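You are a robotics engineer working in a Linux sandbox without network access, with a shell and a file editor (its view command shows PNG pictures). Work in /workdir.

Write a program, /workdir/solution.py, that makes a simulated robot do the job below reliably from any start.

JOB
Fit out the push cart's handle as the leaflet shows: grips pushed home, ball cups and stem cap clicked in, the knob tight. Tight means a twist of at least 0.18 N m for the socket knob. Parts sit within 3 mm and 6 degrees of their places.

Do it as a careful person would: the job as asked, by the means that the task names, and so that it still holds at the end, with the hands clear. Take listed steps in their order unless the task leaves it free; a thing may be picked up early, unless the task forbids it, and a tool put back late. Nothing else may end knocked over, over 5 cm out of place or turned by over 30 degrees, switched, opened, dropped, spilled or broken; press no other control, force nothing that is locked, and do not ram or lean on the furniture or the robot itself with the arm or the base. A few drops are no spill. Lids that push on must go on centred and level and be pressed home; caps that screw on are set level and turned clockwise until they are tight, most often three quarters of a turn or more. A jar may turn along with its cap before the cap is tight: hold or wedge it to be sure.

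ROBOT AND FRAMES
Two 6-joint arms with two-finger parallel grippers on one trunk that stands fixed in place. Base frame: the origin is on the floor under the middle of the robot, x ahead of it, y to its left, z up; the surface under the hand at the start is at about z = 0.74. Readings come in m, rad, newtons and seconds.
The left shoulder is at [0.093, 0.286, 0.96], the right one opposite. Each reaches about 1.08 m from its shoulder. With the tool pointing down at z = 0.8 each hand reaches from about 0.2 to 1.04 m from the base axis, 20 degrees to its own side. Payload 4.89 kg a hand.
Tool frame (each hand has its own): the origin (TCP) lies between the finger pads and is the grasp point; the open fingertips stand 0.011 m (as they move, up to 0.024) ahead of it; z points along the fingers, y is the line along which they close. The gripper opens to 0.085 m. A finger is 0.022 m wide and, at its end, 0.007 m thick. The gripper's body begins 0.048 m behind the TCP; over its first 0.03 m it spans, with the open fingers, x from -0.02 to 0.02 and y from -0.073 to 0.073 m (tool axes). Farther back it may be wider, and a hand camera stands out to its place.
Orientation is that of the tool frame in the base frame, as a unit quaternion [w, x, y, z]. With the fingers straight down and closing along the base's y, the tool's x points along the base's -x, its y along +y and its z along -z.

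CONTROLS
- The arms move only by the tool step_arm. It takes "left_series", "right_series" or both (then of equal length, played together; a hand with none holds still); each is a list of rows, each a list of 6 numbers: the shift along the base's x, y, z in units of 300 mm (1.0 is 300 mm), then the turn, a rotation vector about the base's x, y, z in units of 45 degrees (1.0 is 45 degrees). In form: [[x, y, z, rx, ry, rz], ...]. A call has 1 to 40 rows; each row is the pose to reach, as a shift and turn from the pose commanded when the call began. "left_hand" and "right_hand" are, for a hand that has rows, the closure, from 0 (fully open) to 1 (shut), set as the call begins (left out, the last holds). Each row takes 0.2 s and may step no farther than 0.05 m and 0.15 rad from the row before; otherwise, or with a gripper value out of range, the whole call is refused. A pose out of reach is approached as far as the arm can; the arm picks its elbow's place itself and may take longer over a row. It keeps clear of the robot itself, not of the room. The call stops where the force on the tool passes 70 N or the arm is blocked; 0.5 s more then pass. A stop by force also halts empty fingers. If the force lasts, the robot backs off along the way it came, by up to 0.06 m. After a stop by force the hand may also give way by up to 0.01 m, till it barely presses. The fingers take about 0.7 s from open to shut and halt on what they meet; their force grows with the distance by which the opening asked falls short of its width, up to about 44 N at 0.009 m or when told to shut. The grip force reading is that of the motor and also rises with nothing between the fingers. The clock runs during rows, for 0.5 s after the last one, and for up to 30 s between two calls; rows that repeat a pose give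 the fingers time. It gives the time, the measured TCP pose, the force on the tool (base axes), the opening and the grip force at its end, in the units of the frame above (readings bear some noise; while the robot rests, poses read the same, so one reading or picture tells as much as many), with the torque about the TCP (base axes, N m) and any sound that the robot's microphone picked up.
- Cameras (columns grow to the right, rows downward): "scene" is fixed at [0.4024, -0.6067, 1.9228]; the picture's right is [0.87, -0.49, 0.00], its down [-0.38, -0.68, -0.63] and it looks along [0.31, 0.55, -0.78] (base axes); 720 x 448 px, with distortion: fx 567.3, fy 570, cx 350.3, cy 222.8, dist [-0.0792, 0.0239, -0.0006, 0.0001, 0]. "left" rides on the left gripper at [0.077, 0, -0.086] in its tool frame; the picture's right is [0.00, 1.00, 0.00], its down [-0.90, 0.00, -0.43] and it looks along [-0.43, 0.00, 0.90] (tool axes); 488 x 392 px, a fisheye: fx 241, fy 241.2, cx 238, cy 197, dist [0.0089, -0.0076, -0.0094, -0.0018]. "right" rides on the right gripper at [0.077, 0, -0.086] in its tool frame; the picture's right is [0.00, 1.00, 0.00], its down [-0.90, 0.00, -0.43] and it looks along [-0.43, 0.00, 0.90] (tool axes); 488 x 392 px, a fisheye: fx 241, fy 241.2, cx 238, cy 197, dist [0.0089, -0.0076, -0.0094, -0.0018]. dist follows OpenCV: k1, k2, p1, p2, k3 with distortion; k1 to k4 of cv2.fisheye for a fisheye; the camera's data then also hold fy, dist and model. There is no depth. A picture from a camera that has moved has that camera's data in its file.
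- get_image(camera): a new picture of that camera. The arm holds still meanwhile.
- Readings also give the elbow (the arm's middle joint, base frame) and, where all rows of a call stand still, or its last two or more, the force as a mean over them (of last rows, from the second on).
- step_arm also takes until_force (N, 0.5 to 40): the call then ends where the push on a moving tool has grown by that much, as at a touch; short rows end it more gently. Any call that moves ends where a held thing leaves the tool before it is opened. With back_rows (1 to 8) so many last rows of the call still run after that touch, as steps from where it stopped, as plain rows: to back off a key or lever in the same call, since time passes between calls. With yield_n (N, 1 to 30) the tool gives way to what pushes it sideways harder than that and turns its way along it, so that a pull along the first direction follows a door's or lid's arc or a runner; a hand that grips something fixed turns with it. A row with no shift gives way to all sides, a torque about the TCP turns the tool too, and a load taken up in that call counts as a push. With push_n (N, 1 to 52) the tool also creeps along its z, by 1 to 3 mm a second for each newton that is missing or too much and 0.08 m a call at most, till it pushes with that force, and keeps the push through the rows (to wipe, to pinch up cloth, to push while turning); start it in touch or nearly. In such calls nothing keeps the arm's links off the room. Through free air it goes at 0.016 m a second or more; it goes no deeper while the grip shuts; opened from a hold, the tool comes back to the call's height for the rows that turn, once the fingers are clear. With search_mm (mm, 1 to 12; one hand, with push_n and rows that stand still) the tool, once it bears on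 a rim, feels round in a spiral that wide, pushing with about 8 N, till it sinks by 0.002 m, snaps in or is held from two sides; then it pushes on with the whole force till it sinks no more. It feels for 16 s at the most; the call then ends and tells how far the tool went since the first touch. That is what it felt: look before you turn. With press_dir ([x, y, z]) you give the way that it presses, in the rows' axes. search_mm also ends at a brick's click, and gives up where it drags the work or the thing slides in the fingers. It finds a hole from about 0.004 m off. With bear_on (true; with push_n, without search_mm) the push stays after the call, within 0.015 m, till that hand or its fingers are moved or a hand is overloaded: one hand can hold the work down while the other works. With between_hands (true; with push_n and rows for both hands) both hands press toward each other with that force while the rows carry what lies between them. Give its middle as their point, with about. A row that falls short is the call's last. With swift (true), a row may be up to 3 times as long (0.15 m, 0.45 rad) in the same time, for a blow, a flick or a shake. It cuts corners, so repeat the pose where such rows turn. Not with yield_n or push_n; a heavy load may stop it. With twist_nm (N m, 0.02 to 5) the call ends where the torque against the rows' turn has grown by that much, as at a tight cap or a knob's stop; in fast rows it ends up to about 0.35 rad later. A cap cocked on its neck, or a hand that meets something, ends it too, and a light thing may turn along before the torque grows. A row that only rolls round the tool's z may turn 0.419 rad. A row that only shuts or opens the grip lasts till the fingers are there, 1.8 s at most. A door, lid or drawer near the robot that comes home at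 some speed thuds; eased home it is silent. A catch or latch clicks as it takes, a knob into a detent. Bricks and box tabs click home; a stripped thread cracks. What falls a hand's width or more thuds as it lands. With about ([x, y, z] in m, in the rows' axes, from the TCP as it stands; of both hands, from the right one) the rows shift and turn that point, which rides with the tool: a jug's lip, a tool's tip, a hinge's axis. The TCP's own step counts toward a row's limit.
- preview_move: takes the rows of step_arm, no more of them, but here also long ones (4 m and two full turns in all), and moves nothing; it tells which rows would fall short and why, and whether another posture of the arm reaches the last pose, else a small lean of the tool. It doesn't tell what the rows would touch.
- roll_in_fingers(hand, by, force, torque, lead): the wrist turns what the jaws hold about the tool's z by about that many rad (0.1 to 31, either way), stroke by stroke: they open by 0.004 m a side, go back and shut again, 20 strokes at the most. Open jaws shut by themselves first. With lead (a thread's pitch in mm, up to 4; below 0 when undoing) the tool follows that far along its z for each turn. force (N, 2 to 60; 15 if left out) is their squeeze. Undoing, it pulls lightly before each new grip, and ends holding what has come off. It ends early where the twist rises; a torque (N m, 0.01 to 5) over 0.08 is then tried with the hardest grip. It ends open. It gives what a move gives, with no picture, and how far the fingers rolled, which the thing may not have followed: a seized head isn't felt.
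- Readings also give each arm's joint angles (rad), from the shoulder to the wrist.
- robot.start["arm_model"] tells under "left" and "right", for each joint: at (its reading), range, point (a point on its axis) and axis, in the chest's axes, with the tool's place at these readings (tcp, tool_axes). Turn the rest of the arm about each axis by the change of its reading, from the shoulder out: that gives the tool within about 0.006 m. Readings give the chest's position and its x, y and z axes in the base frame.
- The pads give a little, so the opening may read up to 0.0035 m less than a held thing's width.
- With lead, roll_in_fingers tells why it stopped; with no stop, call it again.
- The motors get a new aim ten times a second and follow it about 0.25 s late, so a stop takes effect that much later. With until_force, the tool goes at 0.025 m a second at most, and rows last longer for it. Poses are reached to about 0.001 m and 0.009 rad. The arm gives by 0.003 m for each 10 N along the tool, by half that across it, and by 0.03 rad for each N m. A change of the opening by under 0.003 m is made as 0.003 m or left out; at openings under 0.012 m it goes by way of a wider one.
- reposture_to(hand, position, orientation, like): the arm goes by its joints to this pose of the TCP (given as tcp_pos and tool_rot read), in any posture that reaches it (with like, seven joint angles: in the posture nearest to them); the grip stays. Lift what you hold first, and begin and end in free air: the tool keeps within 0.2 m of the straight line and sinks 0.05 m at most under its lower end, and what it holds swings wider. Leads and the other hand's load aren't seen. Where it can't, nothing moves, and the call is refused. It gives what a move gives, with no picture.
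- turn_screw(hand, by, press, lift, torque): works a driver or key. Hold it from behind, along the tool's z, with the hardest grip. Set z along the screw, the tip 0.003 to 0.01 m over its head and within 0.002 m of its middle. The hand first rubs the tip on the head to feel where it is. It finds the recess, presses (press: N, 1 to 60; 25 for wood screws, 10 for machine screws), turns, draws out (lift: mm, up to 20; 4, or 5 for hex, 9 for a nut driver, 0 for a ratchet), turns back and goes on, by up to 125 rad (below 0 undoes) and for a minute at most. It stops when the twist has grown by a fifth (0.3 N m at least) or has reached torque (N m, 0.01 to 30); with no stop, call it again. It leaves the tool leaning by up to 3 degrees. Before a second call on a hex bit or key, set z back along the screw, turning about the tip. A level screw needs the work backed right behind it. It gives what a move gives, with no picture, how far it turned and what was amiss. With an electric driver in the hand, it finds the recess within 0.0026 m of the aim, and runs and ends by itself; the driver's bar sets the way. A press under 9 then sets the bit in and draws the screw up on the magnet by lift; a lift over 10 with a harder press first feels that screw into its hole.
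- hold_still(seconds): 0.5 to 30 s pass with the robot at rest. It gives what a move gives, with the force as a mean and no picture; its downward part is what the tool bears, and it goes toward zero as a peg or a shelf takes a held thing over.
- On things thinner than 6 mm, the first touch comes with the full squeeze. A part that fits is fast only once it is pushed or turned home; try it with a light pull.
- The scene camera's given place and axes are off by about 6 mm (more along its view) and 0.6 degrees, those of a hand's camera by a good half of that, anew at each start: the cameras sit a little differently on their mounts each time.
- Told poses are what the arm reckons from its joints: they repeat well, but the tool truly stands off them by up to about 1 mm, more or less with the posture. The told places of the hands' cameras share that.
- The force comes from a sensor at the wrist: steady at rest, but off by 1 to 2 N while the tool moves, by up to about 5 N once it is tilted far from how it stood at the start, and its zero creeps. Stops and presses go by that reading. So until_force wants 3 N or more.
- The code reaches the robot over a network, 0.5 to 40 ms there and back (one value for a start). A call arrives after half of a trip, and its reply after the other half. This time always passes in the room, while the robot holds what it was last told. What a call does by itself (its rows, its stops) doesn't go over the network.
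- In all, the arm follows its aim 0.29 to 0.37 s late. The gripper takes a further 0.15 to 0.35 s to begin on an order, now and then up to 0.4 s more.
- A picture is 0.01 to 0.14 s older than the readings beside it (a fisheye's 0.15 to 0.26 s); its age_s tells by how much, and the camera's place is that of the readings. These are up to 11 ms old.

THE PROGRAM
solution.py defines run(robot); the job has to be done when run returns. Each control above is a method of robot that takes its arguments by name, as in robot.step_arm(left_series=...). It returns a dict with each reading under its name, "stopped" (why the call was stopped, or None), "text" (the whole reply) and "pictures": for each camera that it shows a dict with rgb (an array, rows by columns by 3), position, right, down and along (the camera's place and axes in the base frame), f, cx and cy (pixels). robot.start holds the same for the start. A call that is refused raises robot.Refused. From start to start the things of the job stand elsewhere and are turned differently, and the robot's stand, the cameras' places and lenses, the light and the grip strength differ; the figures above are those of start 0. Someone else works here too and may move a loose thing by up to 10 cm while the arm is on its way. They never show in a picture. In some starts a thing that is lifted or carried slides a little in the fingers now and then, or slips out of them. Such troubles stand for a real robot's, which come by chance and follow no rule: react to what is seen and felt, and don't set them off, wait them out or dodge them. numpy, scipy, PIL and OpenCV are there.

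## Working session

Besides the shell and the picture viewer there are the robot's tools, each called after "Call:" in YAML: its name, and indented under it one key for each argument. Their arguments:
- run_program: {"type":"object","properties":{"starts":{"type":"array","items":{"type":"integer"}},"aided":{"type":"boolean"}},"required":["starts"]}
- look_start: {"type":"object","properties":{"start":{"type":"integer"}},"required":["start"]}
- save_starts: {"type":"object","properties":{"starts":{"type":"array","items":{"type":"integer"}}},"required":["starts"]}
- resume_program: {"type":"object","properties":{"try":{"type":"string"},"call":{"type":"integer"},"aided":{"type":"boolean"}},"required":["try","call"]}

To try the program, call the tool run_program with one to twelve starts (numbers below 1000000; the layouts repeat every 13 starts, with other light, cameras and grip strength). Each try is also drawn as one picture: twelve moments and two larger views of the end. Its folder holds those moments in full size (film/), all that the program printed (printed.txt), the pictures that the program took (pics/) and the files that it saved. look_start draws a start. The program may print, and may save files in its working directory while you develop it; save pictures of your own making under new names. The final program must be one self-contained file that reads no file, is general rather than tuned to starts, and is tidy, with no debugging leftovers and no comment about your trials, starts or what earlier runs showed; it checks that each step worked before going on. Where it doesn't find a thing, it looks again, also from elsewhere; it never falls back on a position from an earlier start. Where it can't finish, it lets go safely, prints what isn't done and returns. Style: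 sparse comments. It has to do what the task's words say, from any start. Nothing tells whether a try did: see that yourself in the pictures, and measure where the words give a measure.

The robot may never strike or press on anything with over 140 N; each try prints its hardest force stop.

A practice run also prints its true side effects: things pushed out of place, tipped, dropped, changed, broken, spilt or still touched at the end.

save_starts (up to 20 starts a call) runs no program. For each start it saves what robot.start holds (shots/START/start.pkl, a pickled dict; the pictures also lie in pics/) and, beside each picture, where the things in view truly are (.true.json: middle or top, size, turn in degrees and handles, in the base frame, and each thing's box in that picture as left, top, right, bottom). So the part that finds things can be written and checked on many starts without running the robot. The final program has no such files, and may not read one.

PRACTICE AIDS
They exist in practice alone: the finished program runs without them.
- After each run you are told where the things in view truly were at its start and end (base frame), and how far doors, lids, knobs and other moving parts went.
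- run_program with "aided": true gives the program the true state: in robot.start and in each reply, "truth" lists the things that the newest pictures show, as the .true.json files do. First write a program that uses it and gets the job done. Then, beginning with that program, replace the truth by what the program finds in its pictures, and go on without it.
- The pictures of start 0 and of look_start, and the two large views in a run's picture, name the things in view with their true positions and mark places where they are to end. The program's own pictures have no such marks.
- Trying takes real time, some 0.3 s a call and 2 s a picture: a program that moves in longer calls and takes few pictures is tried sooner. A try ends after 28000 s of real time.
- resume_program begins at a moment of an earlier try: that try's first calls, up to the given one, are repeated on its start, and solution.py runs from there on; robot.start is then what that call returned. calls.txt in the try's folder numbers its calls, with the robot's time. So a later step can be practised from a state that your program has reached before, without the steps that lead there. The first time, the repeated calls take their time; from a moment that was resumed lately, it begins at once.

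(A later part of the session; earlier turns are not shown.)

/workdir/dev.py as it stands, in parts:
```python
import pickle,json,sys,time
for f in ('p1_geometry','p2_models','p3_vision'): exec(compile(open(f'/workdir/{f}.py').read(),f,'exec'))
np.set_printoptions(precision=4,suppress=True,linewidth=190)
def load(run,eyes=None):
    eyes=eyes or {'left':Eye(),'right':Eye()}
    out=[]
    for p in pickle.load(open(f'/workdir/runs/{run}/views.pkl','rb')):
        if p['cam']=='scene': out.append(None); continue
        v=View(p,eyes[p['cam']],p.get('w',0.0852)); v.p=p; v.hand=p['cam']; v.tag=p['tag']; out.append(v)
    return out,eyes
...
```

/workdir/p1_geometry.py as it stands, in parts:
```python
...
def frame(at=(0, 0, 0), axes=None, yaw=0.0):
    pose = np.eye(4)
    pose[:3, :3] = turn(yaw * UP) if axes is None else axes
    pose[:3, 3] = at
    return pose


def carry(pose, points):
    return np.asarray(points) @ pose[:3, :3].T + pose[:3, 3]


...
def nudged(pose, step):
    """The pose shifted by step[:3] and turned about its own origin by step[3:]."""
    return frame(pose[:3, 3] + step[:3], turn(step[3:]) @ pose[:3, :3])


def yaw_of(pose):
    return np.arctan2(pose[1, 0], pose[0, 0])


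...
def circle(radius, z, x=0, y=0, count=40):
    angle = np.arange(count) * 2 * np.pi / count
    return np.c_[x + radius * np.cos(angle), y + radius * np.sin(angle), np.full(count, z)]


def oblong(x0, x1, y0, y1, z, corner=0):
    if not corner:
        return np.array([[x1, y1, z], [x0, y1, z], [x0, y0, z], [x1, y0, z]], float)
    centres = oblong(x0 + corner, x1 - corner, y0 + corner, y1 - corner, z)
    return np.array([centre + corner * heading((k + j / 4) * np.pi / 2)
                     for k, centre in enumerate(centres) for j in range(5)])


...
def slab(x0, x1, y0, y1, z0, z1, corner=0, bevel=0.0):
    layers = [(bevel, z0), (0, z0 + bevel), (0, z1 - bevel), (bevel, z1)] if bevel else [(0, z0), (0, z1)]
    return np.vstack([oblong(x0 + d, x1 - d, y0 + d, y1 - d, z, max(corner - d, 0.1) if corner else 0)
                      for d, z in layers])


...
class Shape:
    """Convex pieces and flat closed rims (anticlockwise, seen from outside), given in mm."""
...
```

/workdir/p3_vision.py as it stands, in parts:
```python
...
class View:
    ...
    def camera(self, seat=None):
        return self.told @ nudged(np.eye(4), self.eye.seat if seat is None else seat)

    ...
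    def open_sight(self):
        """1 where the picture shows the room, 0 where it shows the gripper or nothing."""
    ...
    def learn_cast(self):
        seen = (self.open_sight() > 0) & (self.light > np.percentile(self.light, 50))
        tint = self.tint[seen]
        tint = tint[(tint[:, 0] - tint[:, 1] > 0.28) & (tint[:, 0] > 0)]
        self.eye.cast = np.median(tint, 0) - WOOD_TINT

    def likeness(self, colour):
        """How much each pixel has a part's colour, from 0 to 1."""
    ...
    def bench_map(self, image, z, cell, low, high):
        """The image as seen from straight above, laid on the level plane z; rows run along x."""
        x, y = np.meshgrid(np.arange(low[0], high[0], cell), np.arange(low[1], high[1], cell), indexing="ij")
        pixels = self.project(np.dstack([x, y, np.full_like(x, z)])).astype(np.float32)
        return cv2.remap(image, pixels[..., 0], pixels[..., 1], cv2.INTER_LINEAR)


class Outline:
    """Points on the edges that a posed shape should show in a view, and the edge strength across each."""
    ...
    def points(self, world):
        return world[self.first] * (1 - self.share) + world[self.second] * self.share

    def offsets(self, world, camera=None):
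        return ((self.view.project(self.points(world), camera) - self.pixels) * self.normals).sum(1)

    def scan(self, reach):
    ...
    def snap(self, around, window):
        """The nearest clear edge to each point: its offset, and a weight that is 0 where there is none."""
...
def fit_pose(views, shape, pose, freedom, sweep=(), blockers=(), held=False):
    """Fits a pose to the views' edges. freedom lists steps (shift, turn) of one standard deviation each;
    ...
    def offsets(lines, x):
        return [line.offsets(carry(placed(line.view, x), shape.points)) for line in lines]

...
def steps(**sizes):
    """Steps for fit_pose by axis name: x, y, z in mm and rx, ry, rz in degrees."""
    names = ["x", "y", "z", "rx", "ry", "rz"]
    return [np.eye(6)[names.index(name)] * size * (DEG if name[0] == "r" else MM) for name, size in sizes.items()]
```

View /workdir/v/a.png

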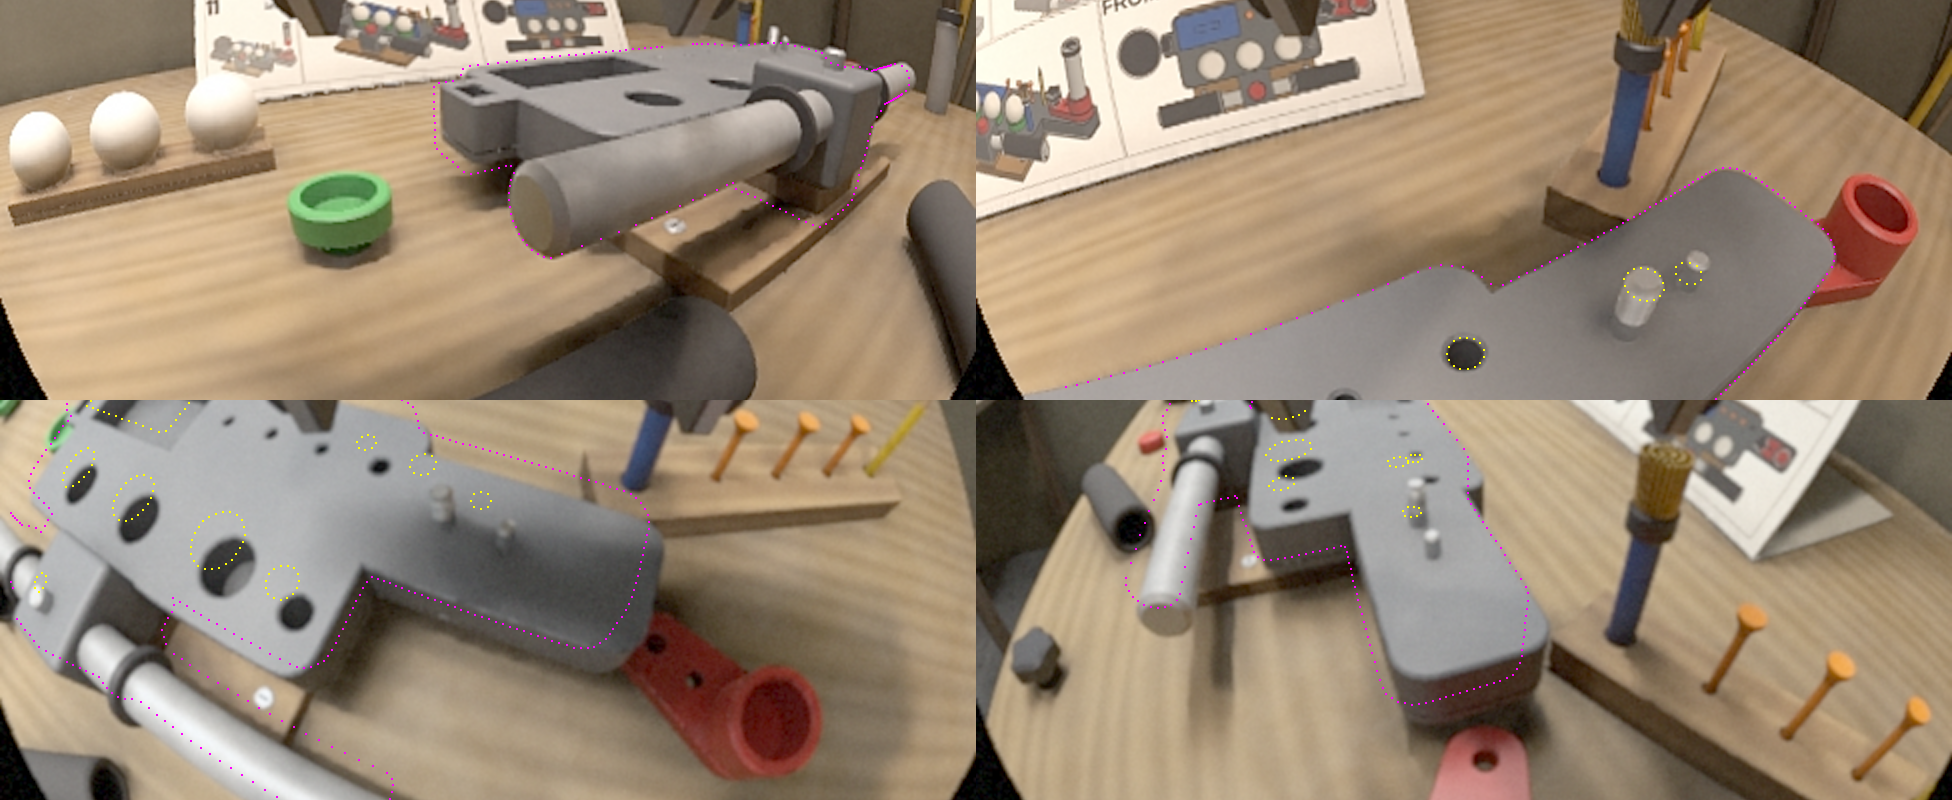

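```bash
cd /workdir; cat >> p2_models.py <<'E'

# ---------------------------------------------------------------- the console
# Its frame: the middle cup hole on its top face; x away from the bar, y along the bar.

BENCH = 0.74
DECK = BENCH + 50 * MM
BAR_X, BAR_Z, BAR_END, COLLAR = -56, 2, 158, 56


def along_bar(points):
    return points[:, [0, 2, 1]] + [BAR_X, 0, BAR_Z]


CONSOLE = Shape(
    [slab(-25.5, 85, -109.5, 109.5, -30, 0, 11), slab(20.5, 71.3, -207, -90, -30, 0, 11),
     slab(28.5, 63.5, 100, 131, -30, 0, 3), slab(-77, -26, -21, 21, -30, 18, 3),
     along_bar(rod(11, -BAR_END, BAR_END, 1.5)), along_bar(rod(15.5, COLLAR - 4, COLLAR)),
     along_bar(rod(15.5, -COLLAR, 4 - COLLAR))],
    [circle(12.4, 0, 0, y) for y in (-60, 0, 60)] + [circle(2.8, 0, 60, y) for y in (-12, -40, -68)]
    + [circle(6.4, 0, -4, -96), circle(4, 0, 60, -96), oblong(35.2, 77.9, 9.7, 100.3, 0),
       oblong(35.3, 56.6, 115.3, 126.7, 0)], "grey")
E
cat > p4_finding.py <<'E'

# ---------------------------------------------------------------- finding things

AREA_LOW, AREA_HIGH = np.array([0.55, -0.45]), np.array([1.15, 0.70])


def footprint(shape, pose, cell, half, pieces=None):
    """The shape's plan as a mask around its origin, rows along x."""
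    mask = np.zeros((2 * half + 1, 2 * half + 1), np.uint8)
    flat = (shape.points @ pose[:3, :3].T)[:, 1::-1] / cell + half
    for piece in pieces or shape.pieces:
        cv2.fillConvexPoly(mask, cv2.convexHull((flat[piece] * 16).round().astype(np.int32)), 1, shift=4)
    return mask


def spot_console(views):
    """The console's rough pose: where its plan best covers what is grey at the height of its top."""
    cell, half = 3 * MM, 85
    seen = sum(v.bench_map(v.open_sight(), DECK, cell, AREA_LOW, AREA_HIGH) for v in views)
    grey = sum(v.bench_map(v.open_sight() * v.likeness("grey"), DECK, cell, AREA_LOW, AREA_HIGH) for v in views)
    evidence = ((2 * grey - seen) / np.maximum(seen, 1)).astype(np.float32)
    best = (-np.inf, None)
    for yaw in np.arange(-60, 61, 2) * DEG:
        inside = footprint(CONSOLE, frame(yaw=yaw), cell, half)
        around = cv2.dilate(inside, np.ones((15, 15))) - inside
        kernel = (inside / inside.sum() - around / around.sum()).astype(np.float32)
        score = cv2.filter2D(evidence, -1, kernel, borderType=cv2.BORDER_CONSTANT)
        place = np.unravel_index(score.argmax(), score.shape)
        if score.max() > best[0]:
            best = (score.max(), frame([*(AREA_LOW + np.array(place) * cell), DECK], yaw=yaw))
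    return best[1] if best[0] > 0.7 else None


def calibrate(views, guess):
    """Finds the camera's seat and the console's pose together, from one hand's views of the console."""
    eye = views[0].eye
    spread = np.r_[[3 * MM] * 3, [0.4 * DEG] * 3, 0.05, 0.05, 0.7 * MM, 0.001, 0.001, 0.2]
    freedom = steps(x=1, y=1, rz=0.3, z=3, rx=0.4, ry=0.4)
    alone = [fit_pose([view], CONSOLE, guess, freedom, (18, 18, 12)) for view in views]
    good = [(view, pose) for view, (pose, support) in zip(views, alone) if support > 0.35]
    if len(good) < 3:
        return None, np.inf
    views, poses = zip(*good)
    state = np.r_[eye.seat, np.zeros(6)] / spread
    for window in (1.5, 2.0, 1.2):
        lines = [Outline(view, CONSOLE, pose, spacing=2).scan(2) for view, pose in zip(views, poses)]
        marks = [line.snap(np.zeros(len(line.pixels)), window) for line in lines]

        def misfit(x):
            world = carry(nudged(guess, (x * spread)[6:]), CONSOLE.points)
            return np.concatenate([(line.offsets(world, line.view.camera((x * spread)[:6])) - target)
                                   * np.sqrt(weight) * np.where(line.outer, 0.4, 1.0)
                                   for line, (target, weight) in zip(lines, marks)] + [x])

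        state = least_squares(misfit, state, loss="soft_l1", f_scale=0.4, max_nfev=15).x
        eye.seat = (state * spread)[:6]
        poses = [nudged(guess, (state * spread)[6:])] * len(views)
    errors = misfit(state)[:-12]
    return poses[0], np.median(abs(errors[errors != 0]))

E
sed -i "s/'p3_vision')/'p3_vision','p4_finding')/" dev.py
cat > t2.py <<'E'
from dev import *
cal={}
for s in (1,3,4,5,6,7,0):
    t=time.time()
    V,E=load(f'006_start{s}' if s else '003_start0')
    if s:
        V[0].learn_cast(); V[1].learn_cast(); g=spot_console(V[:2])
        sel={'left':[v for v in V if v.hand=='left' and v.tag in 'abcd'],'right':[v for v in V if v.hand=='right' and v.tag in 'efgh']}
    else:
        V[5].learn_cast(); V[21].learn_cast(); g=frame([.809,.09,.79])
        sel={'left':[V[i] for i in (5,6,7,8,9,10,12,13,19)],'right':V[20:25]}
    print(s,g[:3,3],yaw_of(g)/DEG)
    for h in sel:
        P,e=calibrate(sel[h],g); print('  ',h,P[:3,3]*1e3,round(yaw_of(P)/DEG,2),P[2,:2],E[h].seat*1e3,round(e,2),E[h].cast)
        cal[s,h]=(E[h].seat,E[h].cast,P)
        print('      ',[((fit_pose([v],CONSOLE,P,steps(x=1,y=1,z=1),(2,2))[0]-P)[:3,3]*1e3).round(1).tolist() for v in sel[h]])
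    print(time.time()-t)
pickle.dump(cal,open('cal.pkl','wb'))
E
python3 t2.py
```

```text
1 [0.805 0.09  0.79 ] 0.0
   left [810.3699  90.3656 790.2879] -0.05 [-0.0001  0.0004] [-2.6492 -0.1548  2.5781 -2.8909  7.1105 -3.0641] 0.18 [ 0.0657 -0.0585]
       [[-0.1, -0.1, 0.4], [0.0, 0.0, 0.2], [0.0, -0.0, 0.0], [0.1, 0.1, -0.2]]
   right [808.6965  90.4721 789.7653] 0.0 [ 0.0002 -0.0052] [ 1.3739  5.9433  1.6013  1.1688  0.4583 -4.2884] 0.15 [ 0.0376 -0.0389]
       [[0.1, 0.3, 0.1], [0.0, -0.2, 0.1], [0.2, 0.6, -0.2], [0.1, -0.1, -0.1]]
3.168687343597412
3 [0.808 0.093 0.79 ] -2.0
   left [809.6773  90.617  790.1173] 0.04 [-0.0005  0.0005] [-0.4398 -0.2332 -0.7447  0.5264  7.3835 10.7306] 0.18 [ 0.0651 -0.0829]
       [[0.1, -0.2, -0.1], [-0.1, -0.0, 0.4], [0.0, -0.0, 0.1], [0.1, 0.2, -0.2]]
   right [808.7137  90.7871 788.673 ] -0.16 [-0.0001 -0.003 ] [ 0.1984  1.3061  3.9617  3.0696 -2.7514  1.3867] 0.17 [ 0.0679 -0.0717]
       [[0.0, 0.2, 0.7], [0.0, -0.3, 0.2], [0.2, 0.6, -0.3], [0.0, -0.1, -0.2]]
3.3861968517303467
4 [0.811 0.09  0.79 ] 0.0
   left [809.5753  89.1288 791.0721] -0.07 [-0.0003  0.0001] [-0.0201  0.121  -1.6172  5.0912  3.4424 -2.0509] 0.18 [0.0123 0.0048]
       [[-0.1, -0.2, 0.3], [-0.1, 0.0, 0.4], [0.1, -0.0, 0.0], [0.1, 0.2, -0.1]]
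   right [810.2504  89.9428 789.8467] -0.11 [ 0.0003 -0.003 ] [-2.5465  0.3095 -5.7267  4.4147  4.5816 -4.0075] 0.15 [-0.0025  0.0153]
       [[-0.1, 0.2, 0.4], [0.1, 0.0, 0.1], [0.4, 0.4, -0.3], [0.0, -0.2, 0.2]]
3.4636423587799072
5 [0.805 0.087 0.79 ] 0.0
   left [809.064   90.565  790.2075] -0.12 [-0.      0.0003] [-0.364   2.1694 -0.7624  1.5931 -3.4022 -1.1512] 0.17 [0.0225 0.0262]
       [[0.1, 0.1, 0.1], [-0.0, -0.1, 0.1], [0.0, -0.0, 0.0], [0.1, -0.0, 0.1]]
   right [808.2864  89.8126 789.6509] -0.07 [ 0.0006 -0.0036] [ 2.4678  1.1877  1.2301 -7.1824  3.8073  5.7007] 0.16 [ 0.0604 -0.0501]
       [[0.2, -0.1, 0.1], [-0.0, -0.0, 0.1], [0.1, 0.2, 0.1], [0.2, 0.2, -0.1]]
3.982877731323242
6 [0.808 0.09  0.79 ] 0.0
   left [808.6433  90.3997 789.8734] 0.08 [-0.0007 -0.0002] [-2.633   4.4805  0.0647  0.2312  1.6429 -2.8481] 0.18 [ 0.0099 -0.0351]
       [[0.1, 0.2, 0.2], [-0.1, -0.1, 0.2], [0.1, 0.0, 0.0], [0.1, -0.1, 0.0]]
   right [809.2685  89.018  789.8476] -0.12 [ 0.0002 -0.0048] [ 1.243   0.2736  1.8919  6.9897  1.6236 -1.7314] 0.16 [ 0.0467 -0.068 ]
       [[-0.1, 0.3, 0.4], [0.0, 0.0, 0.1], [0.3, 0.1, -0.1], [-0.1, -0.4, 0.5]]
3.696540594100952
7 [0.808 0.093 0.79 ] -2.0
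   left [809.124   90.7551 788.9747] 0.02 [-0.0006  0.0003] [-2.7973 -3.3875 -1.681  -2.3065 -0.8518  2.6633] 0.2 [ 0.0046 -0.0049]
       [[0.3, 0.2, 0.7], [-0.2, 0.1, -0.0], [0.1, -0.2, -0.0], [-0.3, -0.1, 0.3]]
   right [809.2099  90.2997 788.8062] -0.09 [ 0.     -0.0036] [-0.5715  1.0194  6.0827 -5.7299  0.1112  4.2136] 0.15 [ 0.0332 -0.0162]
       [[-0.1, -0.1, 0.6], [-0.0, -0.2, 0.1], [0.3, 0.6, -0.3], [0.2, 0.0, -0.2]]
3.594846725463867
0 [0.809 0.09  0.79 ] 0.0
   left [808.5394  90.1767 789.8403] -0.14 [-0.0019 -0.001 ] [ 2.1502 -1.8413 -0.7386  5.0943 -5.3909  0.0451] 0.2 [ 0.0858 -0.0911]
       [[-0.1, 0.1, 0.1], [0.1, 0.3, 0.5], [0.0, -0.4, 0.3], [-0.0, 0.6, 0.4], [-0.3, -0.4, -0.1], [0.3, 0.1, 0.0], [-0.2, 0.2, 0.0], [-0.6, -0.2, -0.2], [-0.4, 1.1, 0.7]]
   right [812.2955  89.7108 791.6827] 0.05 [ 0.0001 -0.0001] [-2.4652  1.0072  1.6718  4.7131  4.0828 -0.8589] 0.21 [ 0.0225 -0.0551]
       [[-1.3, -3.4, 1.7], [-2.2, -2.9, 1.6], [-0.8, -3.1, 1.1], [-3.0, -3.3, 0.7], [1.1, 1.1, -0.3]]
4.9607930183410645
```

```bash
cd /workdir && ls && cat p1_geometry.py p2_models.py
```

```text
base.py
cal.pkl
cal_cam.pkl
cal_tool.pkl
dev.py
fit0.py
geo.py
p1_geometry.py
p2_models.py
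p3_vision.py
p4_finding.py
pics
runs
shots
solution.py
start0
t1.py
t2.py
v
"""Fits out the push cart's handle console, step by step as its leaflet shows."""
import itertools

import cv2
import numpy as np
from scipy.ndimage import gaussian_filter1d, map_coordinates, maximum_filter
from scipy.optimize import least_squares
from scipy.spatial import ConvexHull
from scipy.spatial.transform import Rotation

MM = 0.001
DEG = np.pi / 180
UP = np.array([0.0, 0.0, 1.0])
inv = np.linalg.inv
norm = np.linalg.norm


# ---------------------------------------------------------------- geometry

def turn(vector):
    return Rotation.from_rotvec(vector).as_matrix()


def frame(at=(0, 0, 0), axes=None, yaw=0.0):
    pose = np.eye(4)
    pose[:3, :3] = turn(yaw * UP) if axes is None else axes
    pose[:3, 3] = at
    return pose


def carry(pose, points):
    return np.asarray(points) @ pose[:3, :3].T + pose[:3, 3]


def shifted(pose, shift):
    return frame(pose[:3, 3] + shift, pose[:3, :3])


def nudged(pose, step):
    """The pose shifted by step[:3] and turned about its own origin by step[3:]."""
    return frame(pose[:3, 3] + step[:3], turn(step[3:]) @ pose[:3, :3])


def yaw_of(pose):
    return np.arctan2(pose[1, 0], pose[0, 0])


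def wrap(angle, period=2 * np.pi):
    return (angle + period / 2) % period - period / 2


def unit(vector):
    return vector / (norm(vector, axis=-1, keepdims=True) + 1e-12)


def heading(angle):
    return np.array([np.cos(angle), np.sin(angle), 0.0])


def circle(radius, z, x=0, y=0, count=40):
    angle = np.arange(count) * 2 * np.pi / count
    return np.c_[x + radius * np.cos(angle), y + radius * np.sin(angle), np.full(count, z)]


def oblong(x0, x1, y0, y1, z, corner=0):
    if not corner:
        return np.array([[x1, y1, z], [x0, y1, z], [x0, y0, z], [x1, y0, z]], float)
    centres = oblong(x0 + corner, x1 - corner, y0 + corner, y1 - corner, z)
    return np.array([centre + corner * heading((k + j / 4) * np.pi / 2)
                     for k, centre in enumerate(centres) for j in range(5)])


def lathe(*profile, x=0, y=0):
    return np.vstack([circle(radius, z, x, y) for radius, z in profile])


def rod(radius, z0, z1, bevel=0.0, x=0, y=0):
    if not bevel:
        return lathe((radius, z0), (radius, z1), x=x, y=y)
    return lathe((radius - bevel, z0), (radius, z0 + bevel), (radius, z1 - bevel),
                 (radius - bevel, z1), x=x, y=y)


def slab(x0, x1, y0, y1, z0, z1, corner=0, bevel=0.0):
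    layers = [(bevel, z0), (0, z0 + bevel), (0, z1 - bevel), (bevel, z1)] if bevel else [(0, z0), (0, z1)]
    return np.vstack([oblong(x0 + d, x1 - d, y0 + d, y1 - d, z, max(corner - d, 0.1) if corner else 0)
                      for d, z in layers])


def sphere(radius, count=900):
    z = (np.arange(count) + 0.5) / count * 2 - 1
    angle = np.arange(count) * np.pi * (3 - np.sqrt(5))
    return radius * np.c_[np.sqrt(1 - z * z) * np.cos(angle), np.sqrt(1 - z * z) * np.sin(angle), z]


class Shape:
    """Convex pieces and flat closed rims (anticlockwise, seen from outside), given in mm."""

    def __init__(self, pieces, rims=(), colour=None):
        loops = [np.asarray(points, float) * MM for points in list(pieces) + list(rims)]
        ends = np.cumsum([len(points) for points in loops])
        spans = [np.arange(end - len(points), end) for end, points in zip(ends, loops)]
        self.points = np.vstack(loops)
        self.pieces, self.rims = spans[:len(pieces)], spans[len(pieces):]
        self.colour = colour
        self.planes = [self._faces(points) for points in loops[:len(pieces)]]
        self.boxes = [(points.min(0), points.max(0)) for points in loops[:len(pieces)]]
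        self.middle = (self.points.min(0) + self.points.max(0)) / 2
        self.radius = norm(self.points - self.middle, axis=1).max()

    @staticmethod
    def _faces(points):
        normals = ConvexHull(points).equations[:, :3]
        normals = normals[np.unique(np.round(normals * 3), axis=0, return_index=True)[1]]
        normals = np.vstack([normals, np.eye(3), -np.eye(3)])
        return np.c_[normals, -(points @ normals.T).max(0)]

    def gap(self, pose, points, limit=0.03):
        """The least distance of the points from the shape, at most limit; below 0 inside."""
        local = (points - pose[:3, 3]) @ pose[:3, :3]
        local = local[norm(local - self.middle, axis=1) < self.radius + limit]
        least = limit
        for planes, (low, high) in zip(self.planes, self.boxes):
            near = local[((local > low - limit) & (local < high + limit)).all(1)]
            if len(near):
                least = min(least, (near @ planes[:, :3].T + planes[:, 3]).max(1).min())
        return least

    def pierced(self, pose, eye, points, reach=1.0, skip=None):
        """Which sight lines from the eye, up to reach times as far as the points, pass through the shape."""
        start = (eye - pose[:3, 3]) @ pose[:3, :3]
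        rays = (points - eye) @ pose[:3, :3]
        hit = np.zeros(len(points), bool)
        if not (norm(np.cross(unit(rays), self.middle - start), axis=1) < self.radius).any():
            return hit
        for index, planes in enumerate(self.planes):
            height = planes[:, :3] @ start + planes[:, 3]
            slope = rays @ planes[:, :3].T + 1e-12
            cut = -height / slope
            enter = np.where(slope < 0, cut, 0).max(1)
            leave = np.where(slope > 0, cut, np.inf).min(1)
            hit |= (enter < np.minimum(leave, reach)) & (True if skip is None else skip != index)
        return hit


# ---------------------------------------------------------------- the gripper

def finger_joints(opening):
    """In mm, in the tool's y and z: the pad's face and tip, and the joints of one finger's links."""
    face = opening / MM / 2
    knuckle = np.array([face + 7.5, -77.5 + np.sqrt(57.5 ** 2 - (face - 5.7) ** 2)])
    swing = np.arcsin(37 / 57.5) - np.arcsin((face - 5.7) / 57.5)
    crank = np.array([30.6, -83.5]) + 31.8 * np.array([np.cos(swing - 0.13), np.sin(swing - 0.13)])
    return face, knuckle[1] + 44.5, knuckle, knuckle + [18, -6.5], crank


def finger_shape(opening):
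    face, tip, knuckle, heel, crank = finger_joints(opening)

    def link(half_width, *joints):
        return np.array([[x, y + 6.5 * np.cos(a), z + 6.5 * np.sin(a)] for x in (-half_width, half_width)
                         for y, z in joints for a in np.arange(8) * np.pi / 4])

    side = [slab(-11, 11, face, face + 7.5, tip - 37.5, tip),
            slab(-7.5, 7.5, face + 7, face + 14, tip - 42, tip - 10),
            link(13.5, knuckle, heel), link(19.5, (13.2, -77.5), knuckle), link(13.5, heel, crank),
            link(13.5, crank, (30.6, -83.5))]
    return Shape(side + [points * [1, -1, 1] for points in side] + [slab(-37, 37, -37, 37, -150, -65, 25)])


# ---------------------------------------------------------------- the console
# Its frame: the middle cup hole on its top face; x away from the bar, y along the bar.

BENCH = 0.74
DECK = BENCH + 50 * MM
BAR_X, BAR_Z, BAR_END, COLLAR = -56, 2, 158, 56


def along_bar(points):
    return points[:, [0, 2, 1]] + [BAR_X, 0, BAR_Z]


CONSOLE = Shape(
    [slab(-25.5, 85, -109.5, 109.5, -30, 0, 11), slab(20.5, 71.3, -207, -90, -30, 0, 11),
     slab(28.5, 63.5, 100, 131, -30, 0, 3), slab(-77, -26, -21, 21, -30, 18, 3),
     along_bar(rod(11, -BAR_END, BAR_END, 1.5)), along_bar(rod(15.5, COLLAR - 4, COLLAR)),
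     along_bar(rod(15.5, -COLLAR, 4 - COLLAR))],
    [circle(12.4, 0, 0, y) for y in (-60, 0, 60)] + [circle(2.8, 0, 60, y) for y in (-12, -40, -68)]
    + [circle(6.4, 0, -4, -96), circle(4, 0, 60, -96), oblong(35.2, 77.9, 9.7, 100.3, 0),
       oblong(35.3, 56.6, 115.3, 126.7, 0)], "grey")
```

```bash
cd /workdir && cat p3_vision.py p4_finding.py
```

```text
# ---------------------------------------------------------------- vision

_TILT = np.arcsin(0.4301)
MOUNT = frame([0.0767, 0, -0.0862], np.array([[0, -np.cos(_TILT), -np.sin(_TILT)], [1, 0, 0],
                                              [0, -np.sin(_TILT), np.cos(_TILT)]]))
WOOD_TINT = np.array([0.17, -0.28])


def ramp(value, low, high):
    return np.clip((value - low) / (high - low), 0, 1)


class Eye:
    """What is learnt about a hand's camera: how it sits on its mount, and its colour cast."""

    def __init__(self):
        self.seat = np.zeros(6)
        self.cast = None


class View:
    def __init__(self, picture, eye, opening):
        self.eye, self.opening = eye, opening
        self.rgb = np.asarray(picture["rgb"], np.float32)
        self.focal = np.array([picture["f"], picture.get("fy", picture["f"])])
        self.centre = np.array([picture["cx"], picture["cy"]])
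        self.lens = np.asarray(picture["dist"], float)
        axes = np.array([picture["right"], picture["down"], picture["along"]], float).T
        self.told = frame(picture["position"], Rotation.from_matrix(axes).as_matrix())
        self.tool = self.told @ inv(MOUNT)
        level = np.log(cv2.GaussianBlur(self.rgb, (0, 0), 0.7) + 6)
        self.light = level[..., 1]
        self.tint = level[..., [0, 2]] - level[..., 1:2]
        self.fingers = finger_shape(opening)
        self._maps, self._open = {}, None

    def camera(self, seat=None):
        return self.told @ nudged(np.eye(4), self.eye.seat if seat is None else seat)

    def project(self, points, camera=None):
        camera = self.camera() if camera is None else camera
        local = (np.asarray(points) - camera[:3, 3]) @ camera[:3, :3]
        off = np.hypot(local[..., 0], local[..., 1]) + 1e-12
        angle = np.arctan2(off, local[..., 2])
        square = np.minimum(angle, 1.25) ** 2
        k = self.lens
        bent = angle * (1 + square * (k[0] + square * (k[1] + square * (k[2] + square * k[3]))))
        return local[..., :2] * (bent / off)[..., None] * self.focal + self.centre

    def sample(self, image, pixels, order=1):
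        return map_coordinates(image, [pixels[..., 1], pixels[..., 0]], order=order, mode="nearest")

    def framed(self, pixels, margin=5):
        height, width = self.light.shape
        return ((pixels > margin) & (pixels < np.array([width, height]) - 1 - margin)).all(-1) \
            & (norm((pixels - self.centre) / self.focal, axis=-1) < 1.02)

    def open_sight(self):
        """1 where the picture shows the room, 0 where it shows the gripper or nothing."""
        if self._open is None:
            mask = np.zeros(self.light.shape, np.uint8)
            pixels = self.project(carry(self.tool, self.fingers.points))
            for piece in self.fingers.pieces:
                cv2.fillConvexPoly(mask, cv2.convexHull(pixels[piece].round().astype(np.int32)), 1)
            grid = np.dstack(np.meshgrid(np.arange(mask.shape[1]), np.arange(mask.shape[0])))
            self._open = (self.framed(grid, 1) & (cv2.dilate(mask, np.ones((7, 7))) == 0)).astype(np.float32)
        return self._open

    def learn_cast(self):
        seen = (self.open_sight() > 0) & (self.light > np.percentile(self.light, 50))
        tint = self.tint[seen]
        tint = tint[(tint[:, 0] - tint[:, 1] > 0.28) & (tint[:, 0] > 0)]
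        self.eye.cast = np.median(tint, 0) - WOOD_TINT

    def likeness(self, colour):
        """How much each pixel has a part's colour, from 0 to 1."""
        if colour not in self._maps:
            red, blue = np.moveaxis(self.tint - self.eye.cast, -1, 0)
            neutral = ramp(red - blue, 0.33, 0.15) * ramp(red - blue, -0.4, -0.25) * ramp(abs(red + blue), 0.5, 0.3)
            if colour == "grey":
                found = neutral
            elif colour == "white":
                wood = np.median(self.light[(abs(red - blue - 0.45) < 0.12) & (self.light > 3.5)])
                found = ramp(red - blue, 0.40, 0.25) * ramp(abs(red + blue), 0.5, 0.3) \
                    * ramp(self.light - wood, -0.1, 0.3)
            elif colour == "red":
                found = ramp(red, 0.22, 0.45) * ramp(red + 1.3 * blue, 0.0, 0.2)
            elif colour == "green":
                found = ramp(-red, 0.0, 0.22) * ramp(-blue, 0.03, 0.2)
            elif colour == "blue":
                found = ramp(blue - red, 0.1, 0.45)
            elif colour == "orange":
                found = ramp(red - blue, 0.65, 1.0) * ramp(red, 0.22, 0.36) * ramp(-blue, 0.25, 0.4)
            else:
                found = ramp(-blue, 0.45, 0.8) * ramp(red + 0.3 * blue, 0.2, 0.08)
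            self._maps[colour] = found.astype(np.float32)
        return self._maps[colour]

    def bench_map(self, image, z, cell, low, high):
        """The image as seen from straight above, laid on the level plane z; rows run along x."""
        x, y = np.meshgrid(np.arange(low[0], high[0], cell), np.arange(low[1], high[1], cell), indexing="ij")
        pixels = self.project(np.dstack([x, y, np.full_like(x, z)])).astype(np.float32)
        return cv2.remap(image, pixels[..., 0], pixels[..., 1], cv2.INTER_LINEAR)


class Outline:
    """Points on the edges that a posed shape should show in a view, and the edge strength across each."""

    STEP = 0.25

    def __init__(self, view, shape, pose, blockers=(), spacing=2.5, rims_only=False):
        self.view, self.shape = view, shape
        eye = view.camera()[:3, 3]
        world = carry(pose, shape.points)
        loops = [] if rims_only else [(self._hull(world, piece, eye), k) for k, piece in enumerate(shape.pieces)]
        for rim in shape.rims:
            spokes = world[rim] - world[rim].mean(0)
            facing = unit(np.cross(spokes, np.roll(spokes, -1, 0)).sum(0))
            if facing @ unit(eye - world[rim].mean(0)) > 0.15:
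                loops.append((rim, -1))
        pixels = view.project(world)
        columns = [self._walk(loop, pixels, spacing, owner) for loop, owner in loops]
        first, second, share, sense, owner = np.hstack([np.zeros((5, 0))] + columns)
        self.first, self.second, self.share = first.astype(int), second.astype(int), share[:, None]
        self.total = len(share)
        points = self.points(world)
        self.pixels = view.project(points)
        along = unit(view.project(points + 1e-3 * (world[self.second] - world[self.first])) - self.pixels)
        self.normals = sense[:, None] * np.c_[along[:, 1], -along[:, 0]]
        self.outer = owner >= 0
        short = 1 - 2 * MM / norm(points - eye, axis=1)
        keep = ~shape.pierced(pose, eye, points, np.where(self.outer, np.inf, short), owner)
        self.total = keep.sum()
        keep &= view.framed(self.pixels)
        for other, place in list(blockers) + [(view.fingers, view.tool)]:
            keep &= ~other.pierced(place, eye, points, short)
        for name in ("first", "second", "share", "pixels", "normals", "outer"):
            setattr(self, name, getattr(self, name)[keep])

    @staticmethod
    def _hull(world, piece, eye):
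        rays = world[piece] - eye
        ahead = unit(rays.mean(0))
        side = unit(np.cross(ahead, [0.6, 0.7, 0.1]))
        flat = rays @ np.c_[side, np.cross(ahead, side)] / np.maximum(rays @ ahead, 1e-3)[:, None]
        return piece[cv2.convexHull(flat.astype(np.float32), returnPoints=False)[:, 0]]

    @staticmethod
    def _walk(loop, pixels, spacing, owner):
        after = np.roll(loop, -1)
        a, b = pixels[loop], pixels[after]
        marks = np.r_[0, np.cumsum(norm(b - a, axis=1) + 1e-9)]
        count = int(np.clip(marks[-1] / spacing, 8, 200))
        place = np.interp((np.arange(count) + 0.5) / count * marks[-1], marks, np.arange(len(marks)))
        edge = place.astype(int)
        sense = np.sign((a[:, 0] * b[:, 1] - a[:, 1] * b[:, 0]).sum())
        return np.array([loop[edge], after[edge], place - edge, np.full(count, sense), np.full(count, owner)])

    def points(self, world):
        return world[self.first] * (1 - self.share) + world[self.second] * self.share

    def offsets(self, world, camera=None):
        return ((self.view.project(self.points(world), camera) - self.pixels) * self.normals).sum(1)

    def scan(self, reach):
        self.span = np.arange(-reach - 3, reach + 3.01, self.STEP)
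        line = self.pixels[:, None] + self.span[None, :, None] * self.normals[:, None]
        side = 0.7 * self.normals[:, None, ::-1] * [1, -1]
        profile = np.dstack([sum(self.view.sample(self.view.rgb[..., c], line + k * side) for k in (-1, 0, 1)) / 3
                             for c in range(3)])
        self.slope = norm(gaussian_filter1d(profile, 2.6, axis=1, order=1), axis=2) / self.STEP
        contrast = self.slope / (gaussian_filter1d(profile.mean(2), 6, axis=1) + 25)
        self.strength = contrast / (contrast + 0.12)
        self.merit = self.strength - 0.7 * gaussian_filter1d(self.strength, 8, axis=1)
        if self.shape.colour:
            like = self.view.sample(self.view.likeness(self.shape.colour), line)
            fall = -gaussian_filter1d(like, 5, axis=1, order=1) / self.STEP
            self.merit = self.merit + self.outer[:, None] * np.clip(fall, -0.1, 0.3)
        return self

    def merit_at(self, offsets):
        column = np.clip(np.round((offsets - self.span[0]) / self.STEP).astype(int), 0, len(self.span) - 1)
        return self.merit[np.arange(len(self.pixels)), column].sum(-1)

    def snap(self, around, window):
        """The nearest clear edge to each point: its offset, and a weight that is 0 where there is none."""
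        slope, rows = self.slope, np.arange(len(self.pixels))
        peak = np.zeros(slope.shape, bool)
        peak[:, 1:-1] = (slope[:, 1:-1] >= slope[:, :-2]) & (slope[:, 1:-1] > slope[:, 2:])
        away = (self.span - around[:, None]) / window
        worth = peak * self.strength * np.exp(-away ** 2) * (abs(away) < 1) * (self.strength > 0.2)
        best = np.clip(worth.argmax(1), 1, slope.shape[1] - 2)
        left, top, right = slope[rows, best - 1], slope[rows, best], slope[rows, best + 1]
        fine = np.clip((left - right) / (2 * (left - 2 * top + right) - 1e-9), -1, 1)
        return self.span[best] + fine * self.STEP, (worth[rows, best] > 0) * self.strength[rows, best]


def fit_pose(views, shape, pose, freedom, sweep=(), blockers=(), held=False):
    """Fits a pose to the views' edges. freedom lists steps (shift, turn) of one standard deviation each;
    sweep gives, for the first few, how many of them to search to either side. A held thing's pose and
    steps are in the tool's frame. Returns the pose and the share of the visible outline that was found."""
    freedom = np.array(freedom, float)
    amount = np.zeros(len(freedom))

    def placed(view, x):
        moved = nudged(pose, x @ freedom)
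        return view.tool @ moved if held else moved

    def offsets(lines, x):
        return [line.offsets(carry(placed(line.view, x), shape.points)) for line in lines]

    support = 0.0
    for width, window in ((np.array(sweep, float), 2.0), (np.array(sweep, float) / 5, 1.5), (np.zeros(0), 1.2)):
        lines = [Outline(view, shape, placed(view, amount), blockers) for view in views]
        lines = [line for line in lines if len(line.pixels) > 5]
        if sum(len(line.pixels) for line in lines) < 0.2 * sum(line.total for line in lines) or not lines:
            return pose, 0.0
        rates = [np.array(column).T * 10 for column in
                 zip(*[offsets(lines, amount + 0.1 * step) for step in np.eye(len(freedom))])]
        extent = np.array([max(np.percentile(abs(rate[:, k]), 90) for rate in rates) for k in range(len(width))]) * width
        for line in lines:
            line.scan(min(np.ceil(norm(extent)), 40) + 2)
        jump = np.zeros(len(freedom))
        if len(width):
            most = int(12000 ** (1 / len(width)) / 2)
            grid = np.array(list(itertools.product(*[np.linspace(-w, w, 2 * int(np.clip(e / 0.7, 1, most)) + 1)
                                                     for w, e in zip(width, extent)])))
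            merit = sum(line.merit_at(grid @ rate[:, :len(width)].T) for line, rate in zip(lines, rates))
            jump[:len(width)] = grid[merit.argmax()]
        marks = [line.snap(rate @ jump, window) for line, rate in zip(lines, rates)]
        target, weight = (np.concatenate(column) for column in zip(*marks))
        rate = np.vstack(rates)
        loose = np.r_[1 / np.maximum(np.array(sweep, float), 1), np.ones(len(freedom) - len(sweep))]
        for _ in range(6):
            trust = weight / (1 + ((rate @ jump - target) / 0.6) ** 2)
            jump = np.linalg.solve(rate.T @ (trust[:, None] * rate) + np.diag(loose ** 2),
                                   rate.T @ (trust * target) - loose ** 2 * amount)
        amount = amount + jump
        support = np.mean((weight > 0) & (abs(rate @ jump - target) < 0.8))
    return nudged(pose, amount @ freedom), support


def steps(**sizes):
    """Steps for fit_pose by axis name: x, y, z in mm and rx, ry, rz in degrees."""
    names = ["x", "y", "z", "rx", "ry", "rz"]
    return [np.eye(6)[names.index(name)] * size * (DEG if name[0] == "r" else MM) for name, size in sizes.items()]


# ---------------------------------------------------------------- finding things

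AREA_LOW, AREA_HIGH = np.array([0.55, -0.45]), np.array([1.15, 0.70])


def footprint(shape, pose, cell, half, pieces=None):
    """The shape's plan as a mask around its origin, rows along x."""
    mask = np.zeros((2 * half + 1, 2 * half + 1), np.uint8)
    flat = (shape.points @ pose[:3, :3].T)[:, 1::-1] / cell + half
    for piece in pieces or shape.pieces:
        cv2.fillConvexPoly(mask, cv2.convexHull((flat[piece] * 16).round().astype(np.int32)), 1, shift=4)
    return mask


def spot_console(views):
    """The console's rough pose: where its plan best covers what is grey at the height of its top."""
    cell, half = 3 * MM, 85
    seen = sum(v.bench_map(v.open_sight(), DECK, cell, AREA_LOW, AREA_HIGH) for v in views)
    grey = sum(v.bench_map(v.open_sight() * v.likeness("grey"), DECK, cell, AREA_LOW, AREA_HIGH) for v in views)
    evidence = ((2 * grey - seen) / np.maximum(seen, 1)).astype(np.float32)
    best = (-np.inf, None)
    for yaw in np.arange(-60, 61, 2) * DEG:
        inside = footprint(CONSOLE, frame(yaw=yaw), cell, half)
        around = cv2.dilate(inside, np.ones((15, 15))) - inside
        kernel = (inside / inside.sum() - around / around.sum()).astype(np.float32)
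        score = cv2.filter2D(evidence, -1, kernel, borderType=cv2.BORDER_CONSTANT)
        place = np.unravel_index(score.argmax(), score.shape)
        if score.max() > best[0]:
            best = (score.max(), frame([*(AREA_LOW + np.array(place) * cell), DECK], yaw=yaw))
    return best[1] if best[0] > 0.7 else None


def calibrate(views, guess):
    """Finds the camera's seat and the console's pose together, from one hand's views of the console."""
    eye = views[0].eye
    spread = np.r_[[3 * MM] * 3, [0.4 * DEG] * 3, 0.05, 0.05, 0.7 * MM, 0.001, 0.001, 0.2]
    freedom = steps(x=1, y=1, rz=0.3, z=3, rx=0.4, ry=0.4)
    alone = [fit_pose([view], CONSOLE, guess, freedom, (18, 18, 12)) for view in views]
    good = [(view, pose) for view, (pose, support) in zip(views, alone) if support > 0.35]
    if len(good) < 3:
        return None, np.inf
    views, poses = zip(*good)
    state = np.r_[eye.seat, np.zeros(6)] / spread
    for window in (1.5, 2.0, 1.2):
        lines = [Outline(view, CONSOLE, pose, spacing=2).scan(2) for view, pose in zip(views, poses)]
        marks = [line.snap(np.zeros(len(line.pixels)), window) for line in lines]

        def misfit(x):
            world = carry(nudged(guess, (x * spread)[6:]), CONSOLE.points)
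            return np.concatenate([(line.offsets(world, line.view.camera((x * spread)[:6])) - target)
                                   * np.sqrt(weight) * np.where(line.outer, 0.4, 1.0)
                                   for line, (target, weight) in zip(lines, marks)] + [x])

        state = least_squares(misfit, state, loss="soft_l1", f_scale=0.4, max_nfev=15).x
        eye.seat = (state * spread)[:6]
        poses = [nudged(guess, (state * spread)[6:])] * len(views)
    errors = misfit(state)[:-12]
    return poses[0], np.median(abs(errors[errors != 0]))
```

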